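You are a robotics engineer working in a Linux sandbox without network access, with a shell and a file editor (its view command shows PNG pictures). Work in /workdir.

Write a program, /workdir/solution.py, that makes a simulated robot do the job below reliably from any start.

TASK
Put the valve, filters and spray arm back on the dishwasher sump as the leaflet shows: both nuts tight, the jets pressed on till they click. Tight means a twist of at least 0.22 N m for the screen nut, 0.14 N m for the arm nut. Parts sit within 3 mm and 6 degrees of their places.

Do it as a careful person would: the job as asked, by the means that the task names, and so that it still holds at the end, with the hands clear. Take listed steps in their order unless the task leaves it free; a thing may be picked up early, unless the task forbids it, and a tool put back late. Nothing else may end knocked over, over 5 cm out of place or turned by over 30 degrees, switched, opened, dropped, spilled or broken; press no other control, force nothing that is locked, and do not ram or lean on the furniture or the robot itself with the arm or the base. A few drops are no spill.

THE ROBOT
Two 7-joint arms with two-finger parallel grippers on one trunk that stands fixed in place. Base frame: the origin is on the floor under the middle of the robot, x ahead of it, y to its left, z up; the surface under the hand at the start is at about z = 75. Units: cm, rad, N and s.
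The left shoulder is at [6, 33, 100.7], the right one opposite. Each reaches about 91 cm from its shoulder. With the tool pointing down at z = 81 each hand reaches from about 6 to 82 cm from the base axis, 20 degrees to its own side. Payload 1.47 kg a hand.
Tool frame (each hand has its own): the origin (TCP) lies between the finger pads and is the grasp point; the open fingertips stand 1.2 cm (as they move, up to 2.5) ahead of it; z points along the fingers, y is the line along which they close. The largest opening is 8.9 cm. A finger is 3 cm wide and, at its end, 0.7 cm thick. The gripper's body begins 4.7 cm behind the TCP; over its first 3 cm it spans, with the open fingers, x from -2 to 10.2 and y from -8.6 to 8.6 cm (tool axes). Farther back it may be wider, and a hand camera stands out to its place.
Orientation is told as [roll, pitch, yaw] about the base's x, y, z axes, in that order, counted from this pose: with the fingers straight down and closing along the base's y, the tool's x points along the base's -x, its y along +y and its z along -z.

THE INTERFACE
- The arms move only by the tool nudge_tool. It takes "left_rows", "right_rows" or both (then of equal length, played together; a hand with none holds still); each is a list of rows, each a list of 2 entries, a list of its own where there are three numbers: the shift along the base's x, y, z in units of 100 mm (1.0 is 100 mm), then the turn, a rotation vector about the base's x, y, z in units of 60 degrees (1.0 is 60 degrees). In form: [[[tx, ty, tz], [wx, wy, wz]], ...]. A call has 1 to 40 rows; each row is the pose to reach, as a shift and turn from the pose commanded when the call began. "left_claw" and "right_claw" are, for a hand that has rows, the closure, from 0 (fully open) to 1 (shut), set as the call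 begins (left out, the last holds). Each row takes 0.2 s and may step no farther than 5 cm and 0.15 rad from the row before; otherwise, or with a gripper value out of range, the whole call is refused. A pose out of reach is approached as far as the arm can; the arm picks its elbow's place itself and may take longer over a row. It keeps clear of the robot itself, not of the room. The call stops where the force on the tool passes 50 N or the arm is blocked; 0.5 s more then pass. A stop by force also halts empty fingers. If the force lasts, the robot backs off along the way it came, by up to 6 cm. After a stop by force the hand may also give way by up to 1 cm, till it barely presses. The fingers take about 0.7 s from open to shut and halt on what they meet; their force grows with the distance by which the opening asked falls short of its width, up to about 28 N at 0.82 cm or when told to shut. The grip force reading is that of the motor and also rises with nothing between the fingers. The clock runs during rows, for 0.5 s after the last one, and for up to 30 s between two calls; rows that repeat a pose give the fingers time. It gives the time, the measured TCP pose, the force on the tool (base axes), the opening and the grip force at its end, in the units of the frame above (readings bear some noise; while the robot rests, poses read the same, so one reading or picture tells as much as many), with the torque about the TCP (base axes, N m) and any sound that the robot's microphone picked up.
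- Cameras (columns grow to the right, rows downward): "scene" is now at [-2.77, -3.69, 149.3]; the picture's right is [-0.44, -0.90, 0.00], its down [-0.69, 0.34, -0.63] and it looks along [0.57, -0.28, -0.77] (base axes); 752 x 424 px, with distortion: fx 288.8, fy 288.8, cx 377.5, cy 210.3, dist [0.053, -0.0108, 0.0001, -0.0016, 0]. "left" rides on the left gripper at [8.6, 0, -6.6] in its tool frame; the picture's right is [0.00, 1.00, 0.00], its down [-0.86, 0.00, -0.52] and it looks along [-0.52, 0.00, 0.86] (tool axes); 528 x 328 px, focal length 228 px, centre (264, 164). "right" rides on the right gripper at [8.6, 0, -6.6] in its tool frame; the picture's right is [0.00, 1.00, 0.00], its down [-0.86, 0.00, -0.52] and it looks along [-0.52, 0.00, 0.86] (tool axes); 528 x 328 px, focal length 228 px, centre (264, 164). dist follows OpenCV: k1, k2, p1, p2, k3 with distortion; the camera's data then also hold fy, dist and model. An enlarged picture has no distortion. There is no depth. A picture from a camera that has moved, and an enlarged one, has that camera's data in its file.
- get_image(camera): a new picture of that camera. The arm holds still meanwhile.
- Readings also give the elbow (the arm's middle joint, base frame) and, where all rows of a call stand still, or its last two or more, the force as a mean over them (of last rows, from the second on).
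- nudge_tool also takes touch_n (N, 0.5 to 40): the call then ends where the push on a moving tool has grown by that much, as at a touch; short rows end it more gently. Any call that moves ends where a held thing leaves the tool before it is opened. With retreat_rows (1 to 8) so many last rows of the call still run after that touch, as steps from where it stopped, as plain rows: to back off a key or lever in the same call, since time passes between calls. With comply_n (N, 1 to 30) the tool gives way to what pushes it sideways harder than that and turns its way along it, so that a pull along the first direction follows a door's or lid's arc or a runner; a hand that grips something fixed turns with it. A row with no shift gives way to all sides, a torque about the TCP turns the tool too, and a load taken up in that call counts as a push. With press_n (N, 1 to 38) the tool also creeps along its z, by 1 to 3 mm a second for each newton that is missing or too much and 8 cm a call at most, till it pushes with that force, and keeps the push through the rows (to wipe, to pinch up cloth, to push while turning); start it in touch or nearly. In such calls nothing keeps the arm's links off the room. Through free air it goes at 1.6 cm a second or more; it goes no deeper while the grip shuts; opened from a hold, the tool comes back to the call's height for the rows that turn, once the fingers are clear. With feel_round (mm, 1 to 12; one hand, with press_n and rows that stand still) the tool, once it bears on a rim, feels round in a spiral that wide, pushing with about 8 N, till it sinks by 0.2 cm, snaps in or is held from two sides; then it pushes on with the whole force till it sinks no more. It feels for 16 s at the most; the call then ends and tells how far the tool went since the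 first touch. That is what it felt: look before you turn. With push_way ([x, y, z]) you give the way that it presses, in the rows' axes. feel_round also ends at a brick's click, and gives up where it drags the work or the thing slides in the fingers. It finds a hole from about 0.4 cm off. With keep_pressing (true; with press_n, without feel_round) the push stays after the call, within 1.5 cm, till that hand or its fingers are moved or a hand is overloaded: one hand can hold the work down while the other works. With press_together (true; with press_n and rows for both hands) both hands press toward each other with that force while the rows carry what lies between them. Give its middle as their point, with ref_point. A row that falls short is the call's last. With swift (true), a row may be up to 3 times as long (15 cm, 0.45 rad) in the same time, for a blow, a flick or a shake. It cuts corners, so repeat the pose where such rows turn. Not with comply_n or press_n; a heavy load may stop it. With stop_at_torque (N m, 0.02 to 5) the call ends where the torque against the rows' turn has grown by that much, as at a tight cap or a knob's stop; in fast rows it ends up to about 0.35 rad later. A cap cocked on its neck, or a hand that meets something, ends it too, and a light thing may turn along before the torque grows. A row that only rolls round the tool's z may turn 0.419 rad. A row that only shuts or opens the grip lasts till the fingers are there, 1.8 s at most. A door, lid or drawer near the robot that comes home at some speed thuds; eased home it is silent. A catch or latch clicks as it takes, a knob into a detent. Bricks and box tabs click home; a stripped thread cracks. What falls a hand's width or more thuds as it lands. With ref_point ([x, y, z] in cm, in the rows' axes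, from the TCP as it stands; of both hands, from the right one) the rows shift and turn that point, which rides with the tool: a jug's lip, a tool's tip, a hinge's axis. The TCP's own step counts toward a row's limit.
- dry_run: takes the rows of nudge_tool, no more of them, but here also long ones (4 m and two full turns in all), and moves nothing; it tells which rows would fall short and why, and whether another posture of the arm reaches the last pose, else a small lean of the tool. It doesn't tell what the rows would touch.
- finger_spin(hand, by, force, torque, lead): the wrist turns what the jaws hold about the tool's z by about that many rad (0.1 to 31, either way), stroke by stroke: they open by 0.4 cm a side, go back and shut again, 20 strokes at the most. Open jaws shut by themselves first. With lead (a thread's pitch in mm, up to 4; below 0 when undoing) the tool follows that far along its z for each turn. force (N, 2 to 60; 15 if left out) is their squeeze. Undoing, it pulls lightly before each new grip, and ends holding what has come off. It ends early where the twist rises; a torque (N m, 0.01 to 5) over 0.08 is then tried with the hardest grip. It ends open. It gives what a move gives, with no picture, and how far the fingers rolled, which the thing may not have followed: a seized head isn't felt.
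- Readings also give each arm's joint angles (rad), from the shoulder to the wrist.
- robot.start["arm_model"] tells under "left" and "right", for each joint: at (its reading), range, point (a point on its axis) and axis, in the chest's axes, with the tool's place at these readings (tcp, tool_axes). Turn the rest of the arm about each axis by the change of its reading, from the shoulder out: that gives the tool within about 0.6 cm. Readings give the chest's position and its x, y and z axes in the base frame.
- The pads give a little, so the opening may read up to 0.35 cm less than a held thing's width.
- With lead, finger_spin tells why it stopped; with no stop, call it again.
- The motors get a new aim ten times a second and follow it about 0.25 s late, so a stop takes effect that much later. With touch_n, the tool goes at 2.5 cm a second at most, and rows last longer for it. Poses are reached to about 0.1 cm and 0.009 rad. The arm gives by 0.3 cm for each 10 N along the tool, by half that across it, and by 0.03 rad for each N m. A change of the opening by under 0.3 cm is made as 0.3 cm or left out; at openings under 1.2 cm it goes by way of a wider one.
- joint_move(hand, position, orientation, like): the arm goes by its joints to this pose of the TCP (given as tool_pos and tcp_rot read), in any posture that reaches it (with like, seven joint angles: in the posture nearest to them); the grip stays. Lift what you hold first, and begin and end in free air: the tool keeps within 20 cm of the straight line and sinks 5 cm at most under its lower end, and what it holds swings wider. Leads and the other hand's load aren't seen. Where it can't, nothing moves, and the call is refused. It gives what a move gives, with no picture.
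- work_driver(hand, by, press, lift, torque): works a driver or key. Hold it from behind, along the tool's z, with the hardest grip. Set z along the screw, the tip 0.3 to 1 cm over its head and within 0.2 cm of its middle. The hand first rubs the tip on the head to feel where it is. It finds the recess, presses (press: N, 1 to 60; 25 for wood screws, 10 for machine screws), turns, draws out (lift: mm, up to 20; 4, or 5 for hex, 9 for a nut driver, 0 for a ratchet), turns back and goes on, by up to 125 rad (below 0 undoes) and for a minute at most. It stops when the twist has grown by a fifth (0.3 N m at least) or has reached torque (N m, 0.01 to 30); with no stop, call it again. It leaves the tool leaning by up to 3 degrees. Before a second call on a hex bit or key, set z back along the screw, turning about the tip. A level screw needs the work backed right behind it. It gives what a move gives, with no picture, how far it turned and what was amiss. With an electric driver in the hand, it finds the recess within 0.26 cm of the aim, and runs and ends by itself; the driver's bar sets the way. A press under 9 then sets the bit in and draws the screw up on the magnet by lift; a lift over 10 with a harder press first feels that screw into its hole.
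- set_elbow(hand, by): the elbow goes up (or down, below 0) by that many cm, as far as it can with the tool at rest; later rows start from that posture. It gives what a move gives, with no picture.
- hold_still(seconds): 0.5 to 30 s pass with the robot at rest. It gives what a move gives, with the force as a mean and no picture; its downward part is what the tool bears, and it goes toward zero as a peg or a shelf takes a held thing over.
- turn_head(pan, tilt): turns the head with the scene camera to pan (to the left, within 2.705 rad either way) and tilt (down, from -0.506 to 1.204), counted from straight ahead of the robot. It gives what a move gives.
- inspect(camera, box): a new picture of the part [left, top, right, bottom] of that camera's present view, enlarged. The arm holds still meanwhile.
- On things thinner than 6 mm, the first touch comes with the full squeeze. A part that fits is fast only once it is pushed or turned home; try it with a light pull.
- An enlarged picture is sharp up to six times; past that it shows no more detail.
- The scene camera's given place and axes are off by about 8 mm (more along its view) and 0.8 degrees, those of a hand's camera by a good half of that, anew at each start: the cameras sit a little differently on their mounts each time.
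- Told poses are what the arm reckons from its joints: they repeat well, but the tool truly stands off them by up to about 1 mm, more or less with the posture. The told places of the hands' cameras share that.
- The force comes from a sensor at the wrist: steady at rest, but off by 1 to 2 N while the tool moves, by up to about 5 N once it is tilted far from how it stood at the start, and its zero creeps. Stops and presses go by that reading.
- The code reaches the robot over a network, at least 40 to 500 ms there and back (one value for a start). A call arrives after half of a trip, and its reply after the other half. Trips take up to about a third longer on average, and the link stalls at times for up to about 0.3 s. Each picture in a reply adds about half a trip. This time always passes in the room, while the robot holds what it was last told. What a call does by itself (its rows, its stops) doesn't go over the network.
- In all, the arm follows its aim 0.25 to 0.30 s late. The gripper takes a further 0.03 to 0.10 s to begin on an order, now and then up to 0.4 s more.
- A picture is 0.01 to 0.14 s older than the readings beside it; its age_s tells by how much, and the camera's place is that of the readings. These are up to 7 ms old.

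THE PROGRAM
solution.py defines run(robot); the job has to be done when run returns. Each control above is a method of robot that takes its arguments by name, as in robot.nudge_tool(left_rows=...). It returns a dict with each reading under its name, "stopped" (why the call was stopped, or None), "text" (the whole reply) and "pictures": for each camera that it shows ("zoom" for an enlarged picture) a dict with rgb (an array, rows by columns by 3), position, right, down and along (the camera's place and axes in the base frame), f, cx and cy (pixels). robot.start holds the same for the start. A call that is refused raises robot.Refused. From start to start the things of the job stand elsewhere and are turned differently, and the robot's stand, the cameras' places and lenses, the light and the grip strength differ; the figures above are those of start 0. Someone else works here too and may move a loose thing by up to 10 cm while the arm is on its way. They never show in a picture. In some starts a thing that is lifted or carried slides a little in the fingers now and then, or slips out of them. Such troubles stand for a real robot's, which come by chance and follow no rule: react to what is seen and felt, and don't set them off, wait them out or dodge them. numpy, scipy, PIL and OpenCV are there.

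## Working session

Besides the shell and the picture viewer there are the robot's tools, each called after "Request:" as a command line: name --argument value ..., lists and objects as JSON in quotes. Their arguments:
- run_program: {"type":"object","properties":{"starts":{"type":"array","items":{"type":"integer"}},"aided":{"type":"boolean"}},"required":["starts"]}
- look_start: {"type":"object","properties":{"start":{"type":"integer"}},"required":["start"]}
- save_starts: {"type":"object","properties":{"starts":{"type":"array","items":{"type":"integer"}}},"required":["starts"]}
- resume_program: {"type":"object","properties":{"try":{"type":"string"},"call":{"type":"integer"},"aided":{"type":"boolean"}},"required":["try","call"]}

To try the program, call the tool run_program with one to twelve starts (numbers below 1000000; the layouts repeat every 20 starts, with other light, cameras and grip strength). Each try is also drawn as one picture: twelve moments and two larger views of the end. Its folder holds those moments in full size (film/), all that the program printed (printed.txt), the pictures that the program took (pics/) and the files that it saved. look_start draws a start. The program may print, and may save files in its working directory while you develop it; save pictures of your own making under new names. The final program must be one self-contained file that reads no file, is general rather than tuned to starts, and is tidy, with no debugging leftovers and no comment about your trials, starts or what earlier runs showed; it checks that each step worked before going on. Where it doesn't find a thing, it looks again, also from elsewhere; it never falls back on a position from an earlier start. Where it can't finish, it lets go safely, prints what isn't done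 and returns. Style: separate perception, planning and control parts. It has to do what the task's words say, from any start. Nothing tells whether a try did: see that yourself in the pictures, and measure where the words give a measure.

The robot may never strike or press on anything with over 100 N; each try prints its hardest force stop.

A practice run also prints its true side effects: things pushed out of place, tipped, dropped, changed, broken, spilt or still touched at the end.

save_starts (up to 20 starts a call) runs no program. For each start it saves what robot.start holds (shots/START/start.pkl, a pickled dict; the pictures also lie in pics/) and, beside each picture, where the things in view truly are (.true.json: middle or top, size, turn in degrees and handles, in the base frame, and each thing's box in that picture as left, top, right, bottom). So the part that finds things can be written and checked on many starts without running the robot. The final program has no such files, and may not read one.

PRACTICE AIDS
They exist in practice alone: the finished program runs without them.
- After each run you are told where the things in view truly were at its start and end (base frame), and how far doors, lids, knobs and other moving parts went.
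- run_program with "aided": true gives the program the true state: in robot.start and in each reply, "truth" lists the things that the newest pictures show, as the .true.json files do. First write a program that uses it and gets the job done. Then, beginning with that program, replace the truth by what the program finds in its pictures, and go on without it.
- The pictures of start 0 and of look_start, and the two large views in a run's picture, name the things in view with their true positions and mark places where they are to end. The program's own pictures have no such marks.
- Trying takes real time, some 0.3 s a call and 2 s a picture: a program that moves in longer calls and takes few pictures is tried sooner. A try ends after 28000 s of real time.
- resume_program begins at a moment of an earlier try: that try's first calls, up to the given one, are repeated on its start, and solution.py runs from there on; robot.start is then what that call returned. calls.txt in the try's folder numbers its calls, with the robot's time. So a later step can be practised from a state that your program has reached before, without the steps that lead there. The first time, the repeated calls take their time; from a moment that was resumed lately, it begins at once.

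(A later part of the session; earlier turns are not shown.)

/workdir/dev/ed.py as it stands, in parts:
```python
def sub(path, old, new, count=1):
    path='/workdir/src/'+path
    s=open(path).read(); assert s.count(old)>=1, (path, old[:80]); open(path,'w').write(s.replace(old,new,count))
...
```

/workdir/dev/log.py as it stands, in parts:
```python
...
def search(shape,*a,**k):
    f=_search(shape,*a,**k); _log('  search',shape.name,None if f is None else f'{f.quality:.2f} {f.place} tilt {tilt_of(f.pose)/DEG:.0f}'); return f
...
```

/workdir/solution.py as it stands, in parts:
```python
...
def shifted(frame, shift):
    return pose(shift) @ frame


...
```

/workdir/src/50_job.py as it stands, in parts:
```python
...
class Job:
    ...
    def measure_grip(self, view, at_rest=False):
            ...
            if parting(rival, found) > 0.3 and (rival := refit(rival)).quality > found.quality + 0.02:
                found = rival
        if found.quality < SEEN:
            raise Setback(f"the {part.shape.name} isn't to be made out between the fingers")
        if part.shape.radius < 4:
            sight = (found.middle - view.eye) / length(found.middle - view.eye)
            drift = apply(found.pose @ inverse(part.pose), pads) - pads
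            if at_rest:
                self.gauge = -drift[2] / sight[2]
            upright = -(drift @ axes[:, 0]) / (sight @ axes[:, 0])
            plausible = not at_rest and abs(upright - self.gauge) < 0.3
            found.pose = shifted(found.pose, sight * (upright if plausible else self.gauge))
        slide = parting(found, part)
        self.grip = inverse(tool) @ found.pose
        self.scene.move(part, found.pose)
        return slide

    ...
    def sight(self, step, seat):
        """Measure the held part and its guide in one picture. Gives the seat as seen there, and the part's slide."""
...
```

Request:
run_program --starts '[116,115]' --aided true

```text
start 116: the program ran to its end; ended at 1015 s after 425 calls; force stops 0; side effects: none; picture: runs/050_start116/film.png
truly, at the start (base frame, cm): check valve middle [43.1, -11.0, 76.3], turned 99.0 degrees; filter screen middle [93.0, -30.5, 75.9], turned -66.0 degrees; fine filter middle [49.9, -33.2, 77.8], turned 166.0 degrees; coarse filter middle [53.1, -40.8, 78.0], turned 2.0 degrees; thrust ring middle [48.7, -11.4, 75.4], turned 127.0 degrees; spray arm middle [69.4, -11.3, 76.1], turned 178.0 degrees; thrust ring middle [30.1, -10.0, 75.4], turned -151.0 degrees; screen nut middle [44.8, -24.6, 75.9], turned 29.0 degrees; arm nut middle [36.5, -28.7, 76.0], turned -41.0 degrees; spray jet middle [28.6, -25.1, 75.7], turned -63.0 degrees; spray jet middle [38.1, -35.5, 75.7], turned 169.0 degrees; dishwasher leaflet middle [65.8, -58.3, 88.3], turned 175.0 degrees
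truly, at the end (base frame, cm): check valve middle [74.9, -21.7, 79.9], turned 103.0 degrees; filter screen middle [67.0, -25.0, 82.1], turned -180.0 degrees; fine filter middle [60.8, -25.0, 79.4], turned 165.0 degrees; coarse filter middle [60.8, -25.0, 80.2], turned 1.0 degrees; thrust ring middle [69.5, -24.9, 83.7], turned 130.0 degrees; spray arm middle [69.4, -24.9, 85.2], turned 1.0 degrees; thrust ring middle [69.5, -24.9, 86.1], turned 29.0 degrees; screen nut middle [69.5, -24.9, 82.4], turned 29.0 degrees; arm nut middle [69.5, -24.9, 87.7], turned -42.0 degrees; spray jet middle [56.6, -25.2, 86.5], turned 26.0 degrees; spray jet middle [82.2, -24.6, 86.5], turned 79.0 degrees; dishwasher sump middle [67.0, -27.1, 81.4], turned -180.0 degrees; dishwasher leaflet middle [65.8, -58.3, 88.3], turned 175.0 degrees
Done.

start 115: the program ran to its end; ended at 1025 s after 477 calls; force stops 0; side effects: none; picture: runs/050_start115/film.png
truly, at the start (base frame, cm): check valve middle [30.0, -43.9, 76.3], turned -52.0 degrees; filter screen middle [87.0, -35.8, 75.9], turned 105.0 degrees; fine filter middle [40.6, -49.0, 77.8], turned 172.0 degrees; coarse filter middle [36.2, -40.8, 78.0], turned 106.0 degrees; thrust ring middle [31.1, -29.5, 75.4], turned -92.0 degrees; spray arm middle [59.8, -21.0, 76.1], turned 179.0 degrees; thrust ring middle [26.7, -37.1, 75.4], turned -124.0 degrees; screen nut middle [33.8, -60.5, 75.9], turned 142.0 degrees; arm nut middle [36.9, -29.4, 76.0], turned 99.0 degrees; spray jet middle [35.0, -24.3, 75.7], turned 178.0 degrees; spray jet middle [45.5, -40.6, 75.7], turned -37.0 degrees; dishwasher sump middle [62.0, -37.2, 81.4], turned -180.0 degrees; dishwasher leaflet middle [69.5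, -62.5, 88.3], turned 177.0 degrees
truly, at the end (base frame, cm): filter screen middle [62.0, -35.1, 82.1], turned -180.0 degrees; fine filter middle [55.8, -35.1, 79.4], turned 170.0 degrees; coarse filter middle [55.9, -35.1, 80.2], turned -179.0 degrees; spray arm middle [64.5, -35.0, 85.2], turned 0.0 degrees; thrust ring middle [64.5, -35.0, 86.1], turned -34.0 degrees; screen nut middle [64.5, -35.0, 82.4], turned 127.0 degrees; arm nut middle [64.5, -35.0, 87.7], turned 109.0 degrees; spray jet middle [51.6, -34.9, 86.5], turned -92.0 degrees; spray jet middle [77.3, -35.0, 86.5], turned 8.0 degrees; dishwasher sump middle [62.0, -37.1, 81.4], turned 180.0 degrees; dishwasher leaflet middle [69.5, -62.5, 88.3], turned 177.0 degrees
first jet: the first jet doesn't snap on
Done.
```

```bash
cd /workdir; grep "calibrated\|tighten\|unwind" runs/050_start116/log.txt | cut -c1-190 | sed 's/  */ /g'; echo; awk '/take first jet/{f=1} /SETBACK/{if(f){print; exit}} f' runs/050_start115/log.txt | cut -c1-170 | sed 's/  */ /g' | tail -24
```

```text
[87] calibrated [ 0.34 0.24 -0.47] [ 0.02 -0.15 0.58] [ 69.43 -25.06 75. ]
[87] calibrated [ 0.32 0.23 -0.48] [ 0. -0.12 0.61] [ 69.43 -25.06 75. ]
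[286] tighten screen nut
[342] tighten [ 69.45 -25.04 84.5 ] F [ 0.2 -0.1 0. ] w 7.4 ['fingers rolled: 6.283', 'strokes: 4']
[346] unwind -> None [ 69.41 -25.14 84.59] [ 0. 0. 180.] F [ 0. -0.2 0. ] w 6.6 [-0.03 0.7 0.21 1.4 -0.17 1.05 0.22]
[376] tighten [ 69.43 -25.01 84.34] F [ 0.1 0.2 -0.1] w 7.4 ['fingers rolled: 6.283', 'strokes: 4']
[380] unwind -> None [ 69.45 -25.18 84.66] [ 0. 0. 180.] F [0. 0. 0.1] w 6.6 [ 0.03 0.7 0.13 1.4 -0.1 1.04 0.18]
[409] tighten [ 69.5 -24.99 84.53] F [ 0.2 0.2 -0.2] w 7.4 ['fingers rolled: 6.283', 'strokes: 4']
[414] unwind -> None [ 69.39 -25.2 84.6 ] [ 0. -0. 180.] F [-0.1 0. 0.2] w 6.6 [ 0.06 0.7 0.09 1.4 -0.07 1.05 0.17]
[426] tighten [ 69.46 -25.01 84.67] F [-0.1 0. -0.1] w 7.44 ['fingers rolled: 0.14', 'strokes: 2', 'stopped: the twist at the wrist rose to the torque asked for']
[430] unwind -> None [ 69.41 -25.11 84.67] [ -0. -0. -180.] F [0. 0.1 0.1] w 6.52 [ 0.06 0.7 0.09 1.4 -0.06 1.05 0.15]
[434] fit035 tighten screen nut q 0.57 d [-0. 0.06 -0.01] at [ 69.43 -24.99 81.46] yaw 13.2 tilt 0.0
[709] tighten arm nut
[763] tighten [ 69.41 -24.99 89.1 ] F [-0.2 0. -0.2] w 5.76 ['fingers rolled: 6.283', 'strokes: 4']
[768] unwind -> None [ 69.51 -24.94 89.43] [ -0. 0. 180.] F [-0.1 0.3 0. ] w 5.48 [ 0.09 0.65 0.06 1.35 -0.04 1.14 0.15]
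[798] tighten [ 69.36 -24.92 89.17] F [-0.2 0.4 -0.2] w 5.8 ['fingers rolled: 6.283', 'strokes: 4']
[802] unwind -> None [ 69.56 -25.01 89.37] [ 0. -0. -180.] F [-0.2 0.2 -0.1] w 5.48 [ 0.09 0.66 0.05 1.32 -0.04 1.17 0.14]
[838] tighten [ 69.49 -24.95 89.14] F [-0.2 0. -0.4] w 5.8 ['fingers rolled: 5.934', 'strokes: 5', 'stopped: the twist at the wrist rose to the torque asked for']
[843] unwind -> None [ 69.5 -25. 89.4] [ 0. -0. 180.] F [-0.2 0.1 -0.1] w 5.52 [ 0.1 0.65 0.04 1.33 -0.03 1.16 0.14]
[847] fit075 tighten arm nut q 0.61 d [ 0.05 -0. -0.08] at [ 69.44 -24.96 86.62] yaw 2.5 tilt 0.0

[762] fit072 grip jet q 0.60 d [-0.21 0.05 -0.19] at [ 45.36 -40.57 74.81] yaw -180.0 tilt 0.7
[762] press_on first jet
[762] truth spray jet [ 51.8 -35. 88.7] 53.0 1
[769] fit073 grip jet q 0.70 d [-0.02 0.04 0.05] at [ 51.76 -34.9 87.94] yaw -89.8 tilt 0.5
[769] fit074 sight spray arm q 0.59 d [-0.12 0. 0. ] at [ 64.47 -35.02 84.07] yaw -0.6 tilt 0.0
[769] truth spray jet [ 51.8 -35.3 88.6] 53.0 0
[772] fit075 grip jet q 0.69 d [ 0.01 -0.16 -0.16] at [ 51.85 -35.22 87.83] yaw -89.8 tilt 0.3
[772] fit076 sight spray arm q 0.63 d [-0.07 -0.02 0. ] at [ 64.52 -35.04 84.07] yaw -0.8 tilt 0.0
[772] truth spray jet [ 52. -35.1 87.2] 53.0 0
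[775] truth spray jet [ 51.8 -35.1 86.4] 53.0 1
[777] truth spray jet [ 51.6 -35.1 88.5] 53.0 1
[782] fit077 grip jet q 0.71 d [-0. -0.14 -0.13] at [ 51.72 -35.07 87.87] yaw -89.6 tilt 1.4
[782] fit078 sight spray arm q 0.61 d [-0.08 0. 0. ] at [ 64.51 -35.02 84.07] yaw -0.1 tilt 0.0
[792] fit079 grip jet q 0.73 d [ 0.03 -0.14 -0.16] at [ 51.74 -35.05 87.78] yaw -89.7 tilt 1.5
[792] fit080 sight spray arm q 0.51 d [-0.13 -0.02 0. ] at [ 64.46 -35.04 84.07] yaw 1.8 tilt 0.0
[792] truth spray jet [ 51.8 -35.6 87.2] 53.0 1
[795] truth spray jet [ 51.8 -35.6 86.4] 53.0 0
[798] truth spray jet [ 51.6 -35.7 88.6] 53.0 0
[802] fit081 grip jet q 0.76 d [-0. -0.19 -0.14] at [ 51.83 -35.17 87.79] yaw -89.6 tilt 0.6
[802] fit082 sight spray arm q 0.66 d [-0.04 -0.07 0. ] at [ 64.55 -35.1 84.07] yaw 4.0 tilt 0.0
[802] truth spray jet [ 52. -36.2 87.2] 52.0 0
[805] truth spray jet [ 51.9 -36.2 86.4] 53.0 1
[808] truth spray jet [ 51.7 -36.3 88.5] 53.0 0
[810] !! SETBACK the first jet doesn't snap on
```

```bash
cd /workdir; awk '$1>=760 && $1<=812' runs/050_start115/trace.txt | awk '{printf "%s %s aim %.2f %.2f %.2f err %.2f %.2f %.2f F %.1f %.1f %.1f\n",$1,$2,$4,$5,$6,$7,$8,$9,$13,$14,$15}' | grep -v "hover\|sight\|pick\|observe\|look" | head -30; awk '/take first jet/{n++} n>=2' runs/050_start115/log.txt | cut -c1-150 | sed 's/  */ /g' | grep -v "measure_turn\|search" | head -42 | tail -34;  awk '/take first jet/{f=1} f' runs/050_start115/log.txt | grep "pick jet\|close_on" | head -4 | cut -c1-150
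```

```text
761.3 set_opening aim 45.57 -40.62 77.81 err 0.05 0.04 0.03 F 0.3 -0.8 0.4
767.6 through aim 51.80 -34.87 90.81 err 0.00 0.03 -0.08 F 0.4 -0.8 0.1
770.6 through aim 51.80 -35.14 90.61 err 0.05 -0.08 0.02 F 0.4 -0.7 0.4
773.6 settle aim 51.95 -35.01 89.23 err 0.05 -0.03 0.07 F 0.4 -0.8 0.5
774.8 settle aim 51.95 -35.01 89.23 err -0.06 0.02 -0.01 F 0.3 -0.7 0.5
777.0 press_on aim 51.61 -35.01 88.03 err 0.16 0.03 0.44 F 2.4 -0.9 6.3
779.4 through aim 51.61 -35.01 90.63 err -0.03 -0.03 -0.02 F 0.3 -0.8 -0.1
780.7 through aim 51.80 -35.12 90.63 err -0.06 0.04 0.03 F 0.4 -0.9 -0.1
783.9 settle aim 51.95 -35.11 89.23 err -0.06 0.02 0.03 F 0.4 -0.8 0.2
785.1 settle aim 51.95 -35.11 89.23 err 0.04 -0.01 -0.05 F 0.3 -0.6 0.2
787.3 press_on aim 51.60 -35.11 88.03 err 0.29 -0.02 0.44 F 2.4 -0.6 7.3
789.7 through aim 51.60 -35.11 90.63 err 0.09 -0.05 -0.02 F 0.3 -0.7 -0.1
791.0 through aim 51.80 -35.08 90.63 err -0.06 0.07 -0.03 F 0.6 -0.8 0.0
794.3 settle aim 51.90 -35.47 89.24 err -0.08 0.01 -0.01 F 0.4 -0.8 0.0
795.3 settle aim 51.90 -35.47 89.24 err 0.05 0.08 -0.01 F 0.2 -0.9 0.1
797.6 press_on aim 51.56 -35.48 88.04 err 0.27 0.10 0.41 F 2.5 -0.8 5.9
800.1 through aim 51.56 -35.48 90.64 err 0.01 0.03 -0.02 F 0.6 -0.8 0.0
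801.3 through aim 51.80 -35.02 90.64 err 0.04 -0.00 -0.04 F 0.6 -0.7 0.3
804.4 settle aim 52.02 -36.03 89.22 err 0.01 -0.01 0.04 F 0.4 -0.7 0.2
805.4 settle aim 52.02 -36.03 89.22 err 0.03 0.00 -0.01 F 0.4 -0.7 0.3
807.6 press_on aim 51.67 -36.06 88.02 err 0.24 0.03 0.43 F 2.5 -0.8 6.2
810.0 through aim 51.67 -36.06 90.62 err 0.01 -0.01 -0.03 F 0.4 -0.8 -0.1
[889] fit089 pick jet q 0.85 d [-0.01 0. 0.02] at [ 45.46 -40.63 75.02] yaw 45.0 tilt 0.0
[891] close_on -> None [ 45.43 -40.64 77.74] [ 0. -0. 45.] F [ 0.4 -0.5 0.4] w 2.01
[892] fit090 grip jet q 0.64 d [0.01 0.01 0.01] at [ 45.48 -40.63 75.01] yaw 45.0 tilt 0.1
[892] press_on first jet
[902] fit091 grip jet q 0.67 d [ 0. -0.03 0. ] at [ 51.79 -34.97 88.04] yaw -90.1 tilt 0.3
[902] fit092 sight spray arm q 0.59 d [-0.09 -0.03 0. ] at [ 64.5 -35.05 84.07] yaw -0.9 tilt 0.0
[908] truth spray jet [ 51.7 -35. 86.1] -173.0 0
[912] truth spray jet [ 51.7 -35. 85.7] -172.0 1
[913] press [ 51.65 -34.93 87.65] F [-0.1 -0.6 9.3] w 2.01 ['heard: snap']
[913] press -> True [ 51.65 -34.93 87.65] [ 1. -0. -89.] F [-0.1 -0.6 9.3] w 2.01
[915] truth spray jet [ 51.6 -34.9 86.5] -172.0 1
[920] fit093 confirm jet q 0.81 d [-0.08 -0.02 0.05] at [ 51.62 -34.88 85.75] yaw -89.7 tilt 0.0
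[920] take second jet
[920] check_seat second jet
[920] turn_to spray arm
[934] close_on -> None [ 64.61 -35.05 86.84] [ 0. 0. 180.] F [0.8 0. 0.3] w 5.21
[934] truth spray jet [ 64.6 -22.2 86.4] 98.0 1
[960] close_on -> None [ 64.57 -35.07 86.85] [ 0. 0. -90.] F [-1.8 -1.7 0.7] w 5.21
[960] truth spray jet [ 77.4 -35. 86.4] 8.0 1
[973] pick jet
[980] fit102 pick jet q 0.85 d [0.07 0.18 0. ] at [ 35.05 -24.26 75. ] yaw 180.0 tilt 0.0
[987] fit103 pick jet q 0.82 d [0.05 0.03 0.02] at [ 35.1 -24.23 75.02] yaw 180.0 tilt 0.0
[989] close_on -> None [ 35.07 -24.24 77.82] [ -0. 0. 180.] F [ 0.3 -0.4 0.1] w 2.01
[990] fit104 grip jet q 0.71 d [0.03 0.06 0.01] at [ 35.08 -24.2 75.01] yaw -180.0 tilt 0.2
[990] press_on second jet
[997] fit105 grip jet q 0.67 d [-0.01 0.04 0.04] at [ 51.77 -35.05 87.95] yaw -89.7 tilt 0.4
[997] fit106 sight spray arm q 0.60 d [-0.03 0.03 0. ] at [ 64.57 -34.99 84.07] yaw 179.6 tilt 0.0
[999] truth spray jet [ 77.2 -35. 87.4] 8.0 3
[1009] press [ 51.66 -34.91 87.71] F [ 1.4 -0.7 9.3] w 2.01 ['heard: snap']
[1009] press -> True [ 51.66 -34.91 87.71] [ 0. 1. -90.] F [ 1.4 -0.7 9.3] w 2.01
[1016] fit107 confirm jet q 0.81 d [-0.12 0.02 0.04] at [ 51.65 -34.87 85.74] yaw -89.7 tilt 0.0
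[1016] finish
[1016] turn_to spray arm
[1025] end
[746] pick jet
[752]   fit070 pick jet q 0.86 d [0.06 0.13 0.  ] at [ 45.57 -40.62  75.  ] yaw 180.0 tilt 0.0
[759]   fit071 pick jet q 0.71 d [-0.04  0.   -0.04] at [ 45.53 -40.61  74.96] yaw 180.0 tilt 0.0
[761]      close_on -> None [ 45.62 -40.58  77.84] [  0.   0. 180.] F [ 0.3 -0.8  0.4] w 1.95
```

```bash
cd /workdir; python3 - <<'EOF'
import glob,re,collections,numpy as np
np.set_printoptions(precision=2,suppress=True,linewidth=200)
D=collections.defaultdict(list)
for f in glob.glob('runs/029*/log.txt')+glob.glob('runs/03[129]*/log.txt')+glob.glob('runs/042*/log.txt')+glob.glob('runs/050*/log.txt'):
    L=[l for l in open(f) if 'truth' not in l]
    for i,l in enumerate(L):
        m=re.search(r'fit\d+ grip ([a-z ]+) q ([-\d.]+) d \[(.*?)\]',l)
        if m and 'close_on' in L[i-1] and i+2<len(L) and ('put_in' in L[i+1] or 'press_on' in L[i+1]):
            n=re.search(r'fit\d+ grip ([a-z ]+) q ([-\d.]+) d \[(.*?)\]',L[i+2])
            if n: D[m[1]].append((float(m[3].split()[2]),float(n[3].split()[2])))
for k,a in D.items():
    a=np.array(a); ok=abs(a[:,1])<.25; print(f'{k:14} n {len(a)} rest dz sorted ends',np.sort(a[:,0])[[0,1,2,-3,-2,-1]],'sd rest %.3f hover %.3f diff %.3f'%(a[ok,0].std(),a[ok,1].std(),(a[ok,1]-a[ok,0]).std()),'means',a[ok].mean(0))
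EOF
```

```text
valve          n 23 rest dz sorted ends [-0.11 -0.05 -0.04  0.03  0.04  0.07] sd rest 0.035 hover 0.062 diff 0.062 means [-0.01 -0.11]
screen         n 25 rest dz sorted ends [-0.26 -0.15 -0.14  0.01  0.03  0.08] sd rest 0.070 hover 0.027 diff 0.069 means [-0.07 -0.03]
screen nut     n 23 rest dz sorted ends [-0.05 -0.03 -0.02  0.05  0.05  0.11] sd rest 0.033 hover 0.033 diff 0.021 means [0.01 0.02]
fine filter    n 23 rest dz sorted ends [-0.05 -0.    0.01  0.07  0.09  0.1 ] sd rest 0.033 hover 0.039 diff 0.028 means [0.04 0.03]
coarse filter  n 23 rest dz sorted ends [-0.07 -0.06 -0.05  0.03  0.04  0.05] sd rest 0.035 hover 0.033 diff 0.029 means [-0.01 -0.01]
ring           n 46 rest dz sorted ends [-0.05 -0.03 -0.03  0.07  0.08  0.17] sd rest 0.035 hover 0.050 diff 0.036 means [ 0.02 -0.01]
spray arm      n 23 rest dz sorted ends [-0.2  -0.14 -0.13  0.01  0.02  0.02] sd rest 0.054 hover 0.036 diff 0.064 means [-0.06  0.01]
arm nut        n 23 rest dz sorted ends [-0.09 -0.08 -0.08  0.    0.    0.02] sd rest 0.029 hover 0.037 diff 0.025 means [-0.04 -0.05]
jet            n 49 rest dz sorted ends [-0.19 -0.05 -0.05  0.11  0.11  0.13] sd rest 0.051 hover 0.044 diff 0.058 means [0.04 0.03]
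```

```bash
cd /workdir; python3 - <<'EOF'
exec(open('/workdir/dev/ed.py').read())
sub('50_job.py', '''                self.gauge = -drift[2] / sight[2]
            upright = -(drift @ axes[:, 0]) / (sight @ axes[:, 0])
            plausible = not at_rest and abs(upright - self.gauge) < 0.3
            found.pose = shifted(found.pose, sight * (upright if plausible else self.gauge))
''', '''                farther = -drift[2] / sight[2]
                self.gauge = np.clip(farther, -0.12, 0.12)
            else:
                upright = -(drift @ axes[:, 0]) / (sight @ axes[:, 0])
                farther = upright if abs(upright - self.gauge) < 0.3 else self.gauge
            found.pose = shifted(found.pose, farther * sight)
''')
EOF
dev/mk.sh final; awk 'length>120' solution.py | wc -l; cp -r src src_051; cp solution.py dev/final_051.py; md5sum solution.py
```

```text
ok
0
2627938b96f51e0873ad4c1306d5927c  solution.py
```

Request:
run_program --starts '[135]'

```text
start 135: the program ran to its end; ended at 919 s after 414 calls; force stops 0; side effects: none; picture: runs/051_start135/film.png
truly, at the start (base frame, cm): check valve middle [30.0, -43.9, 76.3], turned -52.0 degrees; filter screen middle [87.0, -35.8, 75.9], turned 105.0 degrees; fine filter middle [40.6, -49.0, 77.8], turned 172.0 degrees; coarse filter middle [36.2, -40.8, 78.0], turned 106.0 degrees; thrust ring middle [31.1, -29.5, 75.4], turned -92.0 degrees; spray arm middle [59.8, -21.0, 76.1], turned 179.0 degrees; thrust ring middle [26.7, -37.1, 75.4], turned -124.0 degrees; screen nut middle [33.8, -60.5, 75.9], turned 142.0 degrees; arm nut middle [36.9, -29.4, 76.0], turned 99.0 degrees; spray jet middle [35.0, -24.3, 75.7], turned 178.0 degrees; spray jet middle [45.5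, -40.6, 75.7], turned -37.0 degrees; dishwasher sump middle [62.0, -37.2, 81.4], turned -180.0 degrees; dishwasher leaflet middle [69.5, -62.5, 88.3], turned 177.0 degrees
truly, at the end (base frame, cm): check valve middle [70.0, -31.8, 79.9], turned -58.0 degrees; filter screen middle [62.1, -35.0, 82.1], turned -180.0 degrees; fine filter middle [55.8, -35.1, 79.4], turned 170.0 degrees; coarse filter middle [55.9, -35.1, 80.2], turned -180.0 degrees; thrust ring middle [64.6, -35.0, 83.7], turned -93.0 degrees; spray arm middle [64.4, -35.0, 85.2], turned 0.0 degrees; thrust ring middle [64.5, -35.0, 86.1], turned -45.0 degrees; screen nut middle [64.5, -35.0, 82.4], turned 127.0 degrees; arm nut middle [64.5, -35.0, 87.7], turned 110.0 degrees; spray jet middle [77.3, -35.0, 86.5], turned 87.0 degrees; spray jet middle [51.6, -35.0, 86.5], turned -172.0 degrees; dishwasher sump middle [62.0, -37.1, 81.4], turned -180.0 degrees; dishwasher leaflet middle [69.5, -62.5, 88.3], turned 177.0 degrees
Done.
```

Request:
run_program --starts '[201,222,243,264,285,306,327,349,370,396]'

```text
start 201: the program ran to its end; ended at 1156 s after 446 calls; force stops 0; side effects: none; picture: runs/052_start201/film.png
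truly, at the start (base frame, cm): check valve middle [40.1, -16.3, 76.3], turned 35.0 degrees; filter screen middle [93.0, -28.8, 75.9], turned 8.0 degrees; fine filter middle [50.0, -33.6, 77.8], turned -179.0 degrees; coarse filter middle [38.2, -26.9, 78.0], turned -86.0 degrees; thrust ring middle [45.2, -26.5, 75.4], turned 143.0 degrees; spray arm middle [67.7, -12.7, 76.1], turned -179.0 degrees; thrust ring middle [39.6, -42.2, 75.4], turned -122.0 degrees; screen nut middle [45.5, -54.4, 75.9], turned 135.0 degrees; arm nut middle [34.2, -10.7, 76.0], turned -85.0 degrees; spray jet middle [51.5, -22.0, 75.7], turned 126.0 degrees; spray jet middle [47.7, -8.1, 75.7], turned 162.0 degrees; dishwasher sump middle [67.0, -27.2, 81.4], turned -180.0 degrees; dishwasher leaflet middle [75.1, -50.2, 88.3], turned -174.0 degrees
truly, at the end (base frame, cm): check valve middle [75.0, -21.8, 79.9], turned 35.0 degrees; filter screen middle [67.1, -25.0, 82.1], turned -180.0 degrees; fine filter middle [60.9, -25.0, 79.4], turned -178.0 degrees; coarse filter middle [60.9, -24.9, 80.2], turned 2.0 degrees; thrust ring middle [69.6, -25.0, 83.7], turned 178.0 degrees; spray arm middle [69.5, -25.0, 85.2], turned 0.0 degrees; thrust ring middle [69.5, -25.0, 86.1], turned 47.0 degrees; screen nut middle [69.5, -25.0, 82.4], turned -66.0 degrees; arm nut middle [69.5, -25.0, 87.7], turned -84.0 degrees; spray jet middle [82.3, -24.9, 86.5], turned -127.0 degrees; spray jet middle [56.7, -25.0, 86.5], turned -108.0 degrees; dishwasher sump middle [67.0, -27.1, 81.4], turned -180.0 degrees; dishwasher leaflet middle [75.1, -50.2, 88.3], turned -174.0 degrees
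Done.

start 222: the program ran to its end; ended at 1003 s after 398 calls; force stops 0; side effects: none; picture: runs/052_start222/film.png
truly, at the start (base frame, cm): check valve middle [41.0, -11.5, 76.3], turned -171.0 degrees; filter screen middle [90.7, -34.4, 75.9], turned -75.0 degrees; fine filter middle [32.4, -16.2, 77.8], turned 88.0 degrees; coarse filter middle [33.7, -37.7, 78.0], turned 103.0 degrees; thrust ring middle [34.7, -24.5, 75.4], turned 163.0 degrees; spray arm middle [67.0, -17.0, 76.1], turned 180.0 degrees; thrust ring middle [43.1, -19.7, 75.4], turned 138.0 degrees; screen nut middle [50.2, -36.1, 75.9], turned 12.0 degrees; arm nut middle [41.3, -26.5, 76.0], turned 101.0 degrees; spray jet middle [49.7, -23.4, 75.7], turned -82.0 degrees; spray jet middle [49.3, -15.5, 75.7], turned 120.0 degrees; dishwasher sump middle [67.0, -32.2, 81.4], turned -180.0 degrees
truly, at the end (base frame, cm): check valve middle [75.0, -26.8, 79.9], turned -168.0 degrees; filter screen middle [67.1, -30.0, 82.1], turned -180.0 degrees; fine filter middle [60.9, -30.0, 79.4], turned 86.0 degrees; coarse filter middle [60.9, -30.0, 80.2], turned -180.0 degrees; thrust ring middle [69.6, -30.0, 83.7], turned 164.0 degrees; spray arm middle [69.5, -30.0, 85.2], turned 1.0 degrees; thrust ring middle [69.5, -30.0, 86.1], turned -43.0 degrees; screen nut middle [69.5, -30.0, 82.4], turned 7.0 degrees; arm nut middle [69.5, -30.0, 87.7], turned 110.0 degrees; spray jet middle [82.3, -29.9, 86.5], turned -172.0 degrees; spray jet middle [56.7, -30.1, 86.5], turned -151.0 degrees; dishwasher sump middle [67.0, -32.1, 81.4], turned -180.0 degrees; dishwasher leaflet middle [79.6, -60.7, 88.3], turned 173.0 degrees
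Done.

start 243: the program ran to its end; ended at 1012 s after 416 calls; force stops 0; side effects: none; picture: runs/052_start243/film.png
truly, at the start (base frame, cm): check valve middle [42.4, -13.9, 76.3], turned 37.0 degrees; filter screen middle [87.6, -28.5, 75.9], turned -5.0 degrees; fine filter middle [43.2, -46.1, 77.8], turned -159.0 degrees; coarse filter middle [28.2, -35.8, 78.0], turned 25.0 degrees; thrust ring middle [28.2, -28.1, 75.4], turned -36.0 degrees; spray arm middle [62.0, -17.0, 76.1], turned 180.0 degrees; thrust ring middle [29.4, -17.3, 75.4], turned -74.0 degrees; screen nut middle [42.6, -31.2, 75.9], turned -33.0 degrees; arm nut middle [36.5, -21.3, 76.0], turned -49.0 degrees; spray jet middle [39.4, -38.4, 75.7], turned 112.0 degrees; spray jet middle [34.4, -31.8, 75.7], turned 62.0 degrees; dishwasher sump middle [62.0, -32.2, 81.4], turned -180.0 degrees; dishwasher leaflet middle [71.4, -61.1, 88.3], turned -175.0 degrees
truly, at the end (base frame, cm): check valve middle [70.0, -26.8, 79.9], turned 31.0 degrees; filter screen middle [62.1, -30.1, 82.1], turned -180.0 degrees; fine filter middle [55.9, -30.1, 79.4], turned -160.0 degrees; coarse filter middle [55.9, -30.1, 80.2], turned 0.0 degrees; spray arm middle [64.5, -30.0, 85.2], turned 0.0 degrees; thrust ring middle [64.5, -30.0, 86.1], turned 106.0 degrees; screen nut middle [64.5, -30.0, 82.4], turned -34.0 degrees; arm nut middle [64.5, -30.0, 87.7], turned -41.0 degrees; spray jet middle [77.3, -30.1, 86.5], turned 23.0 degrees; spray jet middle [51.6, -29.9, 86.5], turned 152.0 degrees; dishwasher sump middle [62.0, -32.2, 81.4], turned 180.0 degrees; dishwasher leaflet middle [71.4, -61.1, 88.3], turned -175.0 degrees
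Done.

start 264: the program ran to its end; ended at 975 s after 423 calls; force stops 0; side effects: none; picture: runs/052_start264/film.png
truly, at the start (base frame, cm): check valve middle [31.0, -39.9, 76.3], turned 35.0 degrees; filter screen middle [93.3, -32.1, 75.9], turned 32.0 degrees; fine filter middle [48.5, -36.9, 77.8], turned -167.0 degrees; coarse filter middle [39.1, -30.9, 78.0], turned 106.0 degrees; thrust ring middle [50.7, -23.6, 75.4], turned 99.0 degrees; spray arm middle [62.8, -10.7, 76.1], turned -175.0 degrees; thrust ring middle [31.7, -9.2, 75.4], turned 165.0 degrees; screen nut middle [37.8, -40.2, 75.9], turned -95.0 degrees; arm nut middle [38.2, -19.8, 76.0], turned -57.0 degrees; spray jet middle [40.6, -50.8, 75.7], turned -73.0 degrees; spray jet middle [31.6, -23.3, 75.7], turned -124.0 degrees
truly, at the end (base frame, cm): check valve middle [75.0, -21.8, 79.9], turned 34.0 degrees; filter screen middle [67.1, -25.0, 82.1], turned 180.0 degrees; fine filter middle [60.9, -25.0, 79.4], turned -165.0 degrees; coarse filter middle [60.9, -25.0, 80.2], turned -179.0 degrees; thrust ring middle [69.6, -25.0, 83.7], turned -50.0 degrees; spray arm middle [69.5, -25.0, 85.2], turned 0.0 degrees; thrust ring middle [69.5, -25.0, 86.1], turned -15.0 degrees; screen nut middle [69.5, -25.0, 82.4], turned -112.0 degrees; arm nut middle [69.5, -25.0, 87.7], turned -54.0 degrees; spray jet middle [82.3, -24.9, 86.5], turned -163.0 degrees; spray jet middle [56.6, -25.1, 86.5], turned -34.0 degrees; dishwasher sump middle [67.0, -27.1, 81.4], turned -180.0 degrees; dishwasher leaflet middle [76.8, -56.8, 88.3], turned -177.0 degrees
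Done.

start 285: the program ran to its end; ended at 886 s after 379 calls; force stops 0; side effects: none; picture: runs/052_start285/film.png
truly, at the start (base frame, cm): check valve middle [37.5, -18.4, 76.3], turned -58.0 degrees; filter screen middle [84.4, -32.8, 75.9], turned -84.0 degrees; fine filter middle [44.4, -27.7, 77.8], turned 112.0 degrees; coarse filter middle [33.9, -24.4, 78.0], turned 159.0 degrees; thrust ring middle [36.4, -36.2, 75.4], turned -120.0 degrees; spray arm middle [66.6, -15.4, 76.1], turned -177.0 degrees; thrust ring middle [23.2, -10.5, 75.4], turned -38.0 degrees; screen nut middle [38.8, -54.2, 75.9], turned 24.0 degrees; arm nut middle [50.2, -46.8, 76.0], turned -95.0 degrees; spray jet middle [39.9, -13.1, 75.7], turned -92.0 degrees; spray jet middle [45.8, -19.1, 75.7], turned -43.0 degrees; dishwasher leaflet middle [68.0, -61.9, 88.3], turned 178.0 degrees; dishwasher sump middle [62.0, -32.2, 81.4], turned -180.0 degrees
truly, at the end (base frame, cm): check valve middle [70.0, -26.8, 79.9], turned -79.0 degrees; filter screen middle [62.1, -30.0, 82.1], turned -180.0 degrees; fine filter middle [55.9, -30.0, 79.4], turned 111.0 degrees; coarse filter middle [55.9, -30.0, 80.2], turned -180.0 degrees; thrust ring middle [64.5, -30.0, 86.1], turned 60.0 degrees; spray arm middle [64.5, -30.0, 85.2], turned 1.0 degrees; screen nut middle [64.5, -30.0, 82.4], turned 3.0 degrees; arm nut middle [64.5, -30.0, 87.7], turned -117.0 degrees; spray jet middle [77.3, -29.9, 86.5], turned 178.0 degrees; spray jet middle [51.6, -30.1, 86.5], turned 47.0 degrees; dishwasher sump middle [62.0, -32.1, 81.4], turned -180.0 degrees; dishwasher leaflet middle [68.0, -61.9, 88.3], turned 178.0 degrees
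Done.

start 306: the program ran to its end; ended at 1070 s after 444 calls; force stops 0; side effects: none; picture: runs/052_start306/film.png
truly, at the start (base frame, cm): check valve middle [34.9, -13.6, 76.3], turned 28.0 degrees; filter screen middle [92.9, -32.8, 75.9], turned -79.0 degrees; fine filter middle [49.1, -34.2, 77.8], turned -172.0 degrees; coarse filter middle [34.0, -41.8, 78.0], turned 157.0 degrees; thrust ring middle [50.1, -27.4, 75.4], turned -1.0 degrees; spray arm middle [65.2, -11.9, 76.1], turned 180.0 degrees; thrust ring middle [32.9, -26.0, 75.4], turned -49.0 degrees; screen nut middle [43.4, -25.4, 75.9], turned 26.0 degrees; arm nut middle [45.1, -17.6, 76.0], turned 115.0 degrees; spray jet middle [83.1, -7.4, 75.7], turned -163.0 degrees; spray jet middle [45.7, -48.7, 75.7], turned 111.0 degrees; dishwasher sump middle [67.0, -27.2, 81.4], turned -180.0 degrees; dishwasher leaflet middle [70.1, -58.5, 88.3], turned -177.0 degrees
truly, at the end (base frame, cm): check valve middle [74.9, -21.7, 79.9], turned 31.0 degrees; filter screen middle [67.1, -24.9, 82.1], turned -180.0 degrees; fine filter middle [60.8, -25.0, 79.4], turned -171.0 degrees; coarse filter middle [60.9, -25.0, 80.2], turned -180.0 degrees; thrust ring middle [69.5, -25.0, 86.1], turned -40.0 degrees; spray arm middle [69.4, -24.9, 85.2], turned 1.0 degrees; screen nut middle [69.5, -24.9, 82.4], turned 26.0 degrees; arm nut middle [69.5, -24.9, 87.7], turned 109.0 degrees; spray jet middle [56.6, -25.1, 86.5], turned -134.0 degrees; spray jet middle [82.3, -24.8, 86.5], turned -75.0 degrees; dishwasher sump middle [67.0, -27.1, 81.4], turned -180.0 degrees; dishwasher leaflet middle [70.1, -58.5, 88.3], turned -177.0 degrees
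Done.

start 327: the program ran to its end; ended at 1115 s after 479 calls; force stops 0; side effects: none; picture: runs/052_start327/film.png
truly, at the start (base frame, cm): check valve middle [41.8, -15.5, 76.3], turned 119.0 degrees; filter screen middle [85.8, -31.8, 75.9], turned 96.0 degrees; fine filter middle [40.7, -49.2, 77.8], turned 15.0 degrees; coarse filter middle [26.5, -39.9, 78.0], turned 107.0 degrees; thrust ring middle [33.9, -27.1, 75.4], turned 93.0 degrees; spray arm middle [61.1, -17.8, 76.1], turned -179.0 degrees; thrust ring middle [27.0, -15.8, 75.4], turned 160.0 degrees; screen nut middle [42.8, -35.6, 75.9], turned 22.0 degrees; arm nut middle [34.1, -16.2, 76.0], turned 85.0 degrees; spray jet middle [31.5, -21.4, 75.7], turned 36.0 degrees; spray jet middle [35.6, -42.8, 75.7], turned -76.0 degrees; dishwasher sump middle [62.0, -32.2, 81.4], turned -180.0 degrees; dishwasher leaflet middle [73.9, -61.7, 88.3], turned -159.0 degrees
truly, at the end (base frame, cm): check valve middle [69.9, -26.8, 79.9], turned 125.0 degrees; filter screen middle [62.1, -30.0, 82.1], turned -180.0 degrees; fine filter middle [55.8, -29.9, 79.4], turned 15.0 degrees; coarse filter middle [55.8, -30.0, 80.2], turned 180.0 degrees; thrust ring middle [64.5, -30.0, 83.7], turned 93.0 degrees; spray arm middle [64.4, -30.0, 85.2], turned 0.0 degrees; thrust ring middle [64.5, -30.0, 86.1], turned -23.0 degrees; screen nut middle [64.5, -30.0, 82.4], turned 37.0 degrees; arm nut middle [64.5, -30.0, 87.7], turned 96.0 degrees; spray jet middle [51.6, -30.1, 86.5], turned 127.0 degrees; spray jet middle [77.2, -29.9, 86.6], turned -166.0 degrees; dishwasher sump middle [62.0, -32.1, 81.4], turned -180.0 degrees; dishwasher leaflet middle [73.9,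 -61.7, 88.3], turned -159.0 degrees
coarse filter: the coarse filter slipped out of the fingers
upper ring: the ring isn't where it was
Done.

start 349: the program ran to its end; ended at 1085 s after 428 calls; force stops 0; side effects: none; picture: runs/052_start349/film.png
truly, at the start (base frame, cm): check valve middle [41.8, -10.9, 76.3], turned 41.0 degrees; filter screen middle [91.7, -28.2, 75.9], turned -87.0 degrees; fine filter middle [50.0, -36.3, 77.8], turned 168.0 degrees; coarse filter middle [46.0, -56.1, 78.0], turned 140.0 degrees; thrust ring middle [46.5, -19.5, 75.4], turned 35.0 degrees; spray arm middle [67.4, -10.1, 76.1], turned 177.0 degrees; thrust ring middle [49.5, -27.0, 75.4], turned -167.0 degrees; screen nut middle [36.5, -22.0, 75.9], turned -133.0 degrees; arm nut middle [35.7, -44.5, 76.0], turned 109.0 degrees; spray jet middle [40.6, -15.6, 75.7], turned -165.0 degrees; spray jet middle [37.6, -9.8, 75.7], turned -4.0 degrees
truly, at the end (base frame, cm): check valve middle [75.0, -21.8, 79.9], turned 33.0 degrees; filter screen middle [67.1, -24.9, 82.1], turned -180.0 degrees; fine filter middle [60.9, -25.0, 79.4], turned 166.0 degrees; coarse filter middle [60.9, -25.0, 80.2], turned 179.0 degrees; thrust ring middle [69.5, -24.9, 86.1], turned -174.0 degrees; spray arm middle [69.4, -25.0, 85.2], turned 0.0 degrees; thrust ring middle [69.5, -24.9, 83.7], turned -136.0 degrees; screen nut middle [69.5, -25.0, 82.4], turned -143.0 degrees; arm nut middle [69.5, -25.0, 87.7], turned 109.0 degrees; spray jet middle [82.2, -24.9, 86.5], turned 106.0 degrees; spray jet middle [56.6, -25.0, 86.5], turned 86.0 degrees; dishwasher sump middle [67.0, -27.1, 81.4], turned -180.0 degrees; dishwasher leaflet middle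 [78.7, -54.4, 88.3], turned 179.0 degrees
first jet: the jet isn't where it was
Done.

start 370: the program ran to its end; ended at 1133 s after 524 calls; force stops 0; side effects: none; picture: runs/052_start370/film.png
truly, at the start (base frame, cm): check valve middle [46.6, -42.7, 76.3], turned 119.0 degrees; filter screen middle [88.8, -38.3, 75.9], turned 73.0 degrees; fine filter middle [35.6, -59.9, 77.8], turned 156.0 degrees; coarse filter middle [43.9, -33.1, 78.0], turned 25.0 degrees; thrust ring middle [32.0, -22.6, 75.4], turned 134.0 degrees; spray arm middle [60.2, -21.4, 76.1], turned -178.0 degrees; thrust ring middle [39.6, -26.3, 75.4], turned 170.0 degrees; screen nut middle [33.8, -34.7, 75.9], turned 101.0 degrees; arm nut middle [32.0, -49.1, 76.0], turned 102.0 degrees; spray jet middle [33.6, -40.3, 75.7], turned 87.0 degrees; spray jet middle [40.3, -42.3, 75.7], turned 128.0 degrees; dishwasher leaflet middle [62.6, -66.6, 88.3], turned -176.0 degrees; dishwasher sump middle [62.0, -37.2, 81.4], turned -180.0 degrees
truly, at the end (base frame, cm): check valve middle [70.0, -31.8, 79.9], turned 125.0 degrees; filter screen middle [62.1, -35.0, 82.1], turned 180.0 degrees; fine filter middle [55.8, -35.0, 79.4], turned 161.0 degrees; coarse filter middle [55.7, -35.0, 80.2], turned 0.0 degrees; thrust ring middle [64.5, -35.0, 86.1], turned -46.0 degrees; spray arm middle [64.5, -35.0, 85.2], turned 1.0 degrees; thrust ring middle [64.6, -35.0, 83.7], turned 156.0 degrees; screen nut middle [64.5, -35.0, 82.4], turned 95.0 degrees; arm nut middle [64.5, -35.0, 87.7], turned 109.0 degrees; spray jet middle [51.7, -35.3, 86.5], turned 177.0 degrees; spray jet middle [77.3, -34.8, 86.5], turned -108.0 degrees; dishwasher sump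 middle [62.0, -37.1, 81.4], turned -180.0 degrees; dishwasher leaflet middle [62.6, -66.6, 88.3], turned -176.0 degrees
spray arm: the spray arm slipped out of the fingers
first jet: the jet isn't to be made out between the fingers
Done.

start 396: the program ran to its end; ended at 1125 s after 438 calls; force stops 0; side effects: none; picture: runs/052_start396/film.png
truly, at the start (base frame, cm): check valve middle [43.1, -11.0, 76.3], turned 99.0 degrees; filter screen middle [93.0, -30.5, 75.9], turned -66.0 degrees; fine filter middle [49.9, -33.2, 77.8], turned 166.0 degrees; coarse filter middle [53.1, -40.8, 78.0], turned 2.0 degrees; thrust ring middle [48.7, -11.4, 75.4], turned 127.0 degrees; spray arm middle [69.4, -11.3, 76.1], turned 178.0 degrees; thrust ring middle [30.1, -10.0, 75.4], turned -151.0 degrees; screen nut middle [44.8, -24.6, 75.9], turned 29.0 degrees; arm nut middle [36.5, -28.7, 76.0], turned -41.0 degrees; spray jet middle [28.6, -25.1, 75.7], turned -63.0 degrees; spray jet middle [38.1, -35.5, 75.7], turned 169.0 degrees; dishwasher leaflet middle [65.8, -58.3, 88.3], turned 175.0 degrees; dishwasher sump middle [67.0, -27.2, 81.4], turned -180.0 degrees
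truly, at the end (base frame, cm): check valve middle [75.0, -21.8, 79.9], turned 102.0 degrees; filter screen middle [67.1, -25.0, 82.1], turned 180.0 degrees; fine filter middle [60.8, -25.0, 79.4], turned 163.0 degrees; coarse filter middle [60.9, -25.0, 80.2], turned 0.0 degrees; thrust ring middle [69.6, -25.0, 83.7], turned 135.0 degrees; spray arm middle [69.5, -25.0, 85.2], turned 0.0 degrees; thrust ring middle [69.5, -25.0, 86.1], turned 30.0 degrees; screen nut middle [69.5, -25.0, 82.4], turned 26.0 degrees; arm nut middle [69.5, -25.0, 87.7], turned -42.0 degrees; spray jet middle [56.7, -25.0, 86.5], turned 27.0 degrees; spray jet middle [82.3, -25.0, 86.5], turned 79.0 degrees; dishwasher sump middle [67.0, -27.2, 81.4], turned 180.0 degrees; dishwasher leaflet middle [65.8, -58.3, 88.3], turned 175.0 degrees
spray arm: the spray arm isn't where it was
Done.
```

```bash
cd /workdir && md5sum solution.py dev/final_051.py && wc -l solution.py && ls runs | tail -15 && ls runs/052_start370
```

```text
2627938b96f51e0873ad4c1306d5927c  solution.py
2627938b96f51e0873ad4c1306d5927c  dev/final_051.py
1750 solution.py
048_start115
049_start115
050_start115
050_start116
051_start135
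052_start201
052_start222
052_start243
052_start264
052_start285
052_start306
052_start327
052_start349
052_start370
052_start396
calls.txt
film
film.png
pics
printed.txt
solution.py
```

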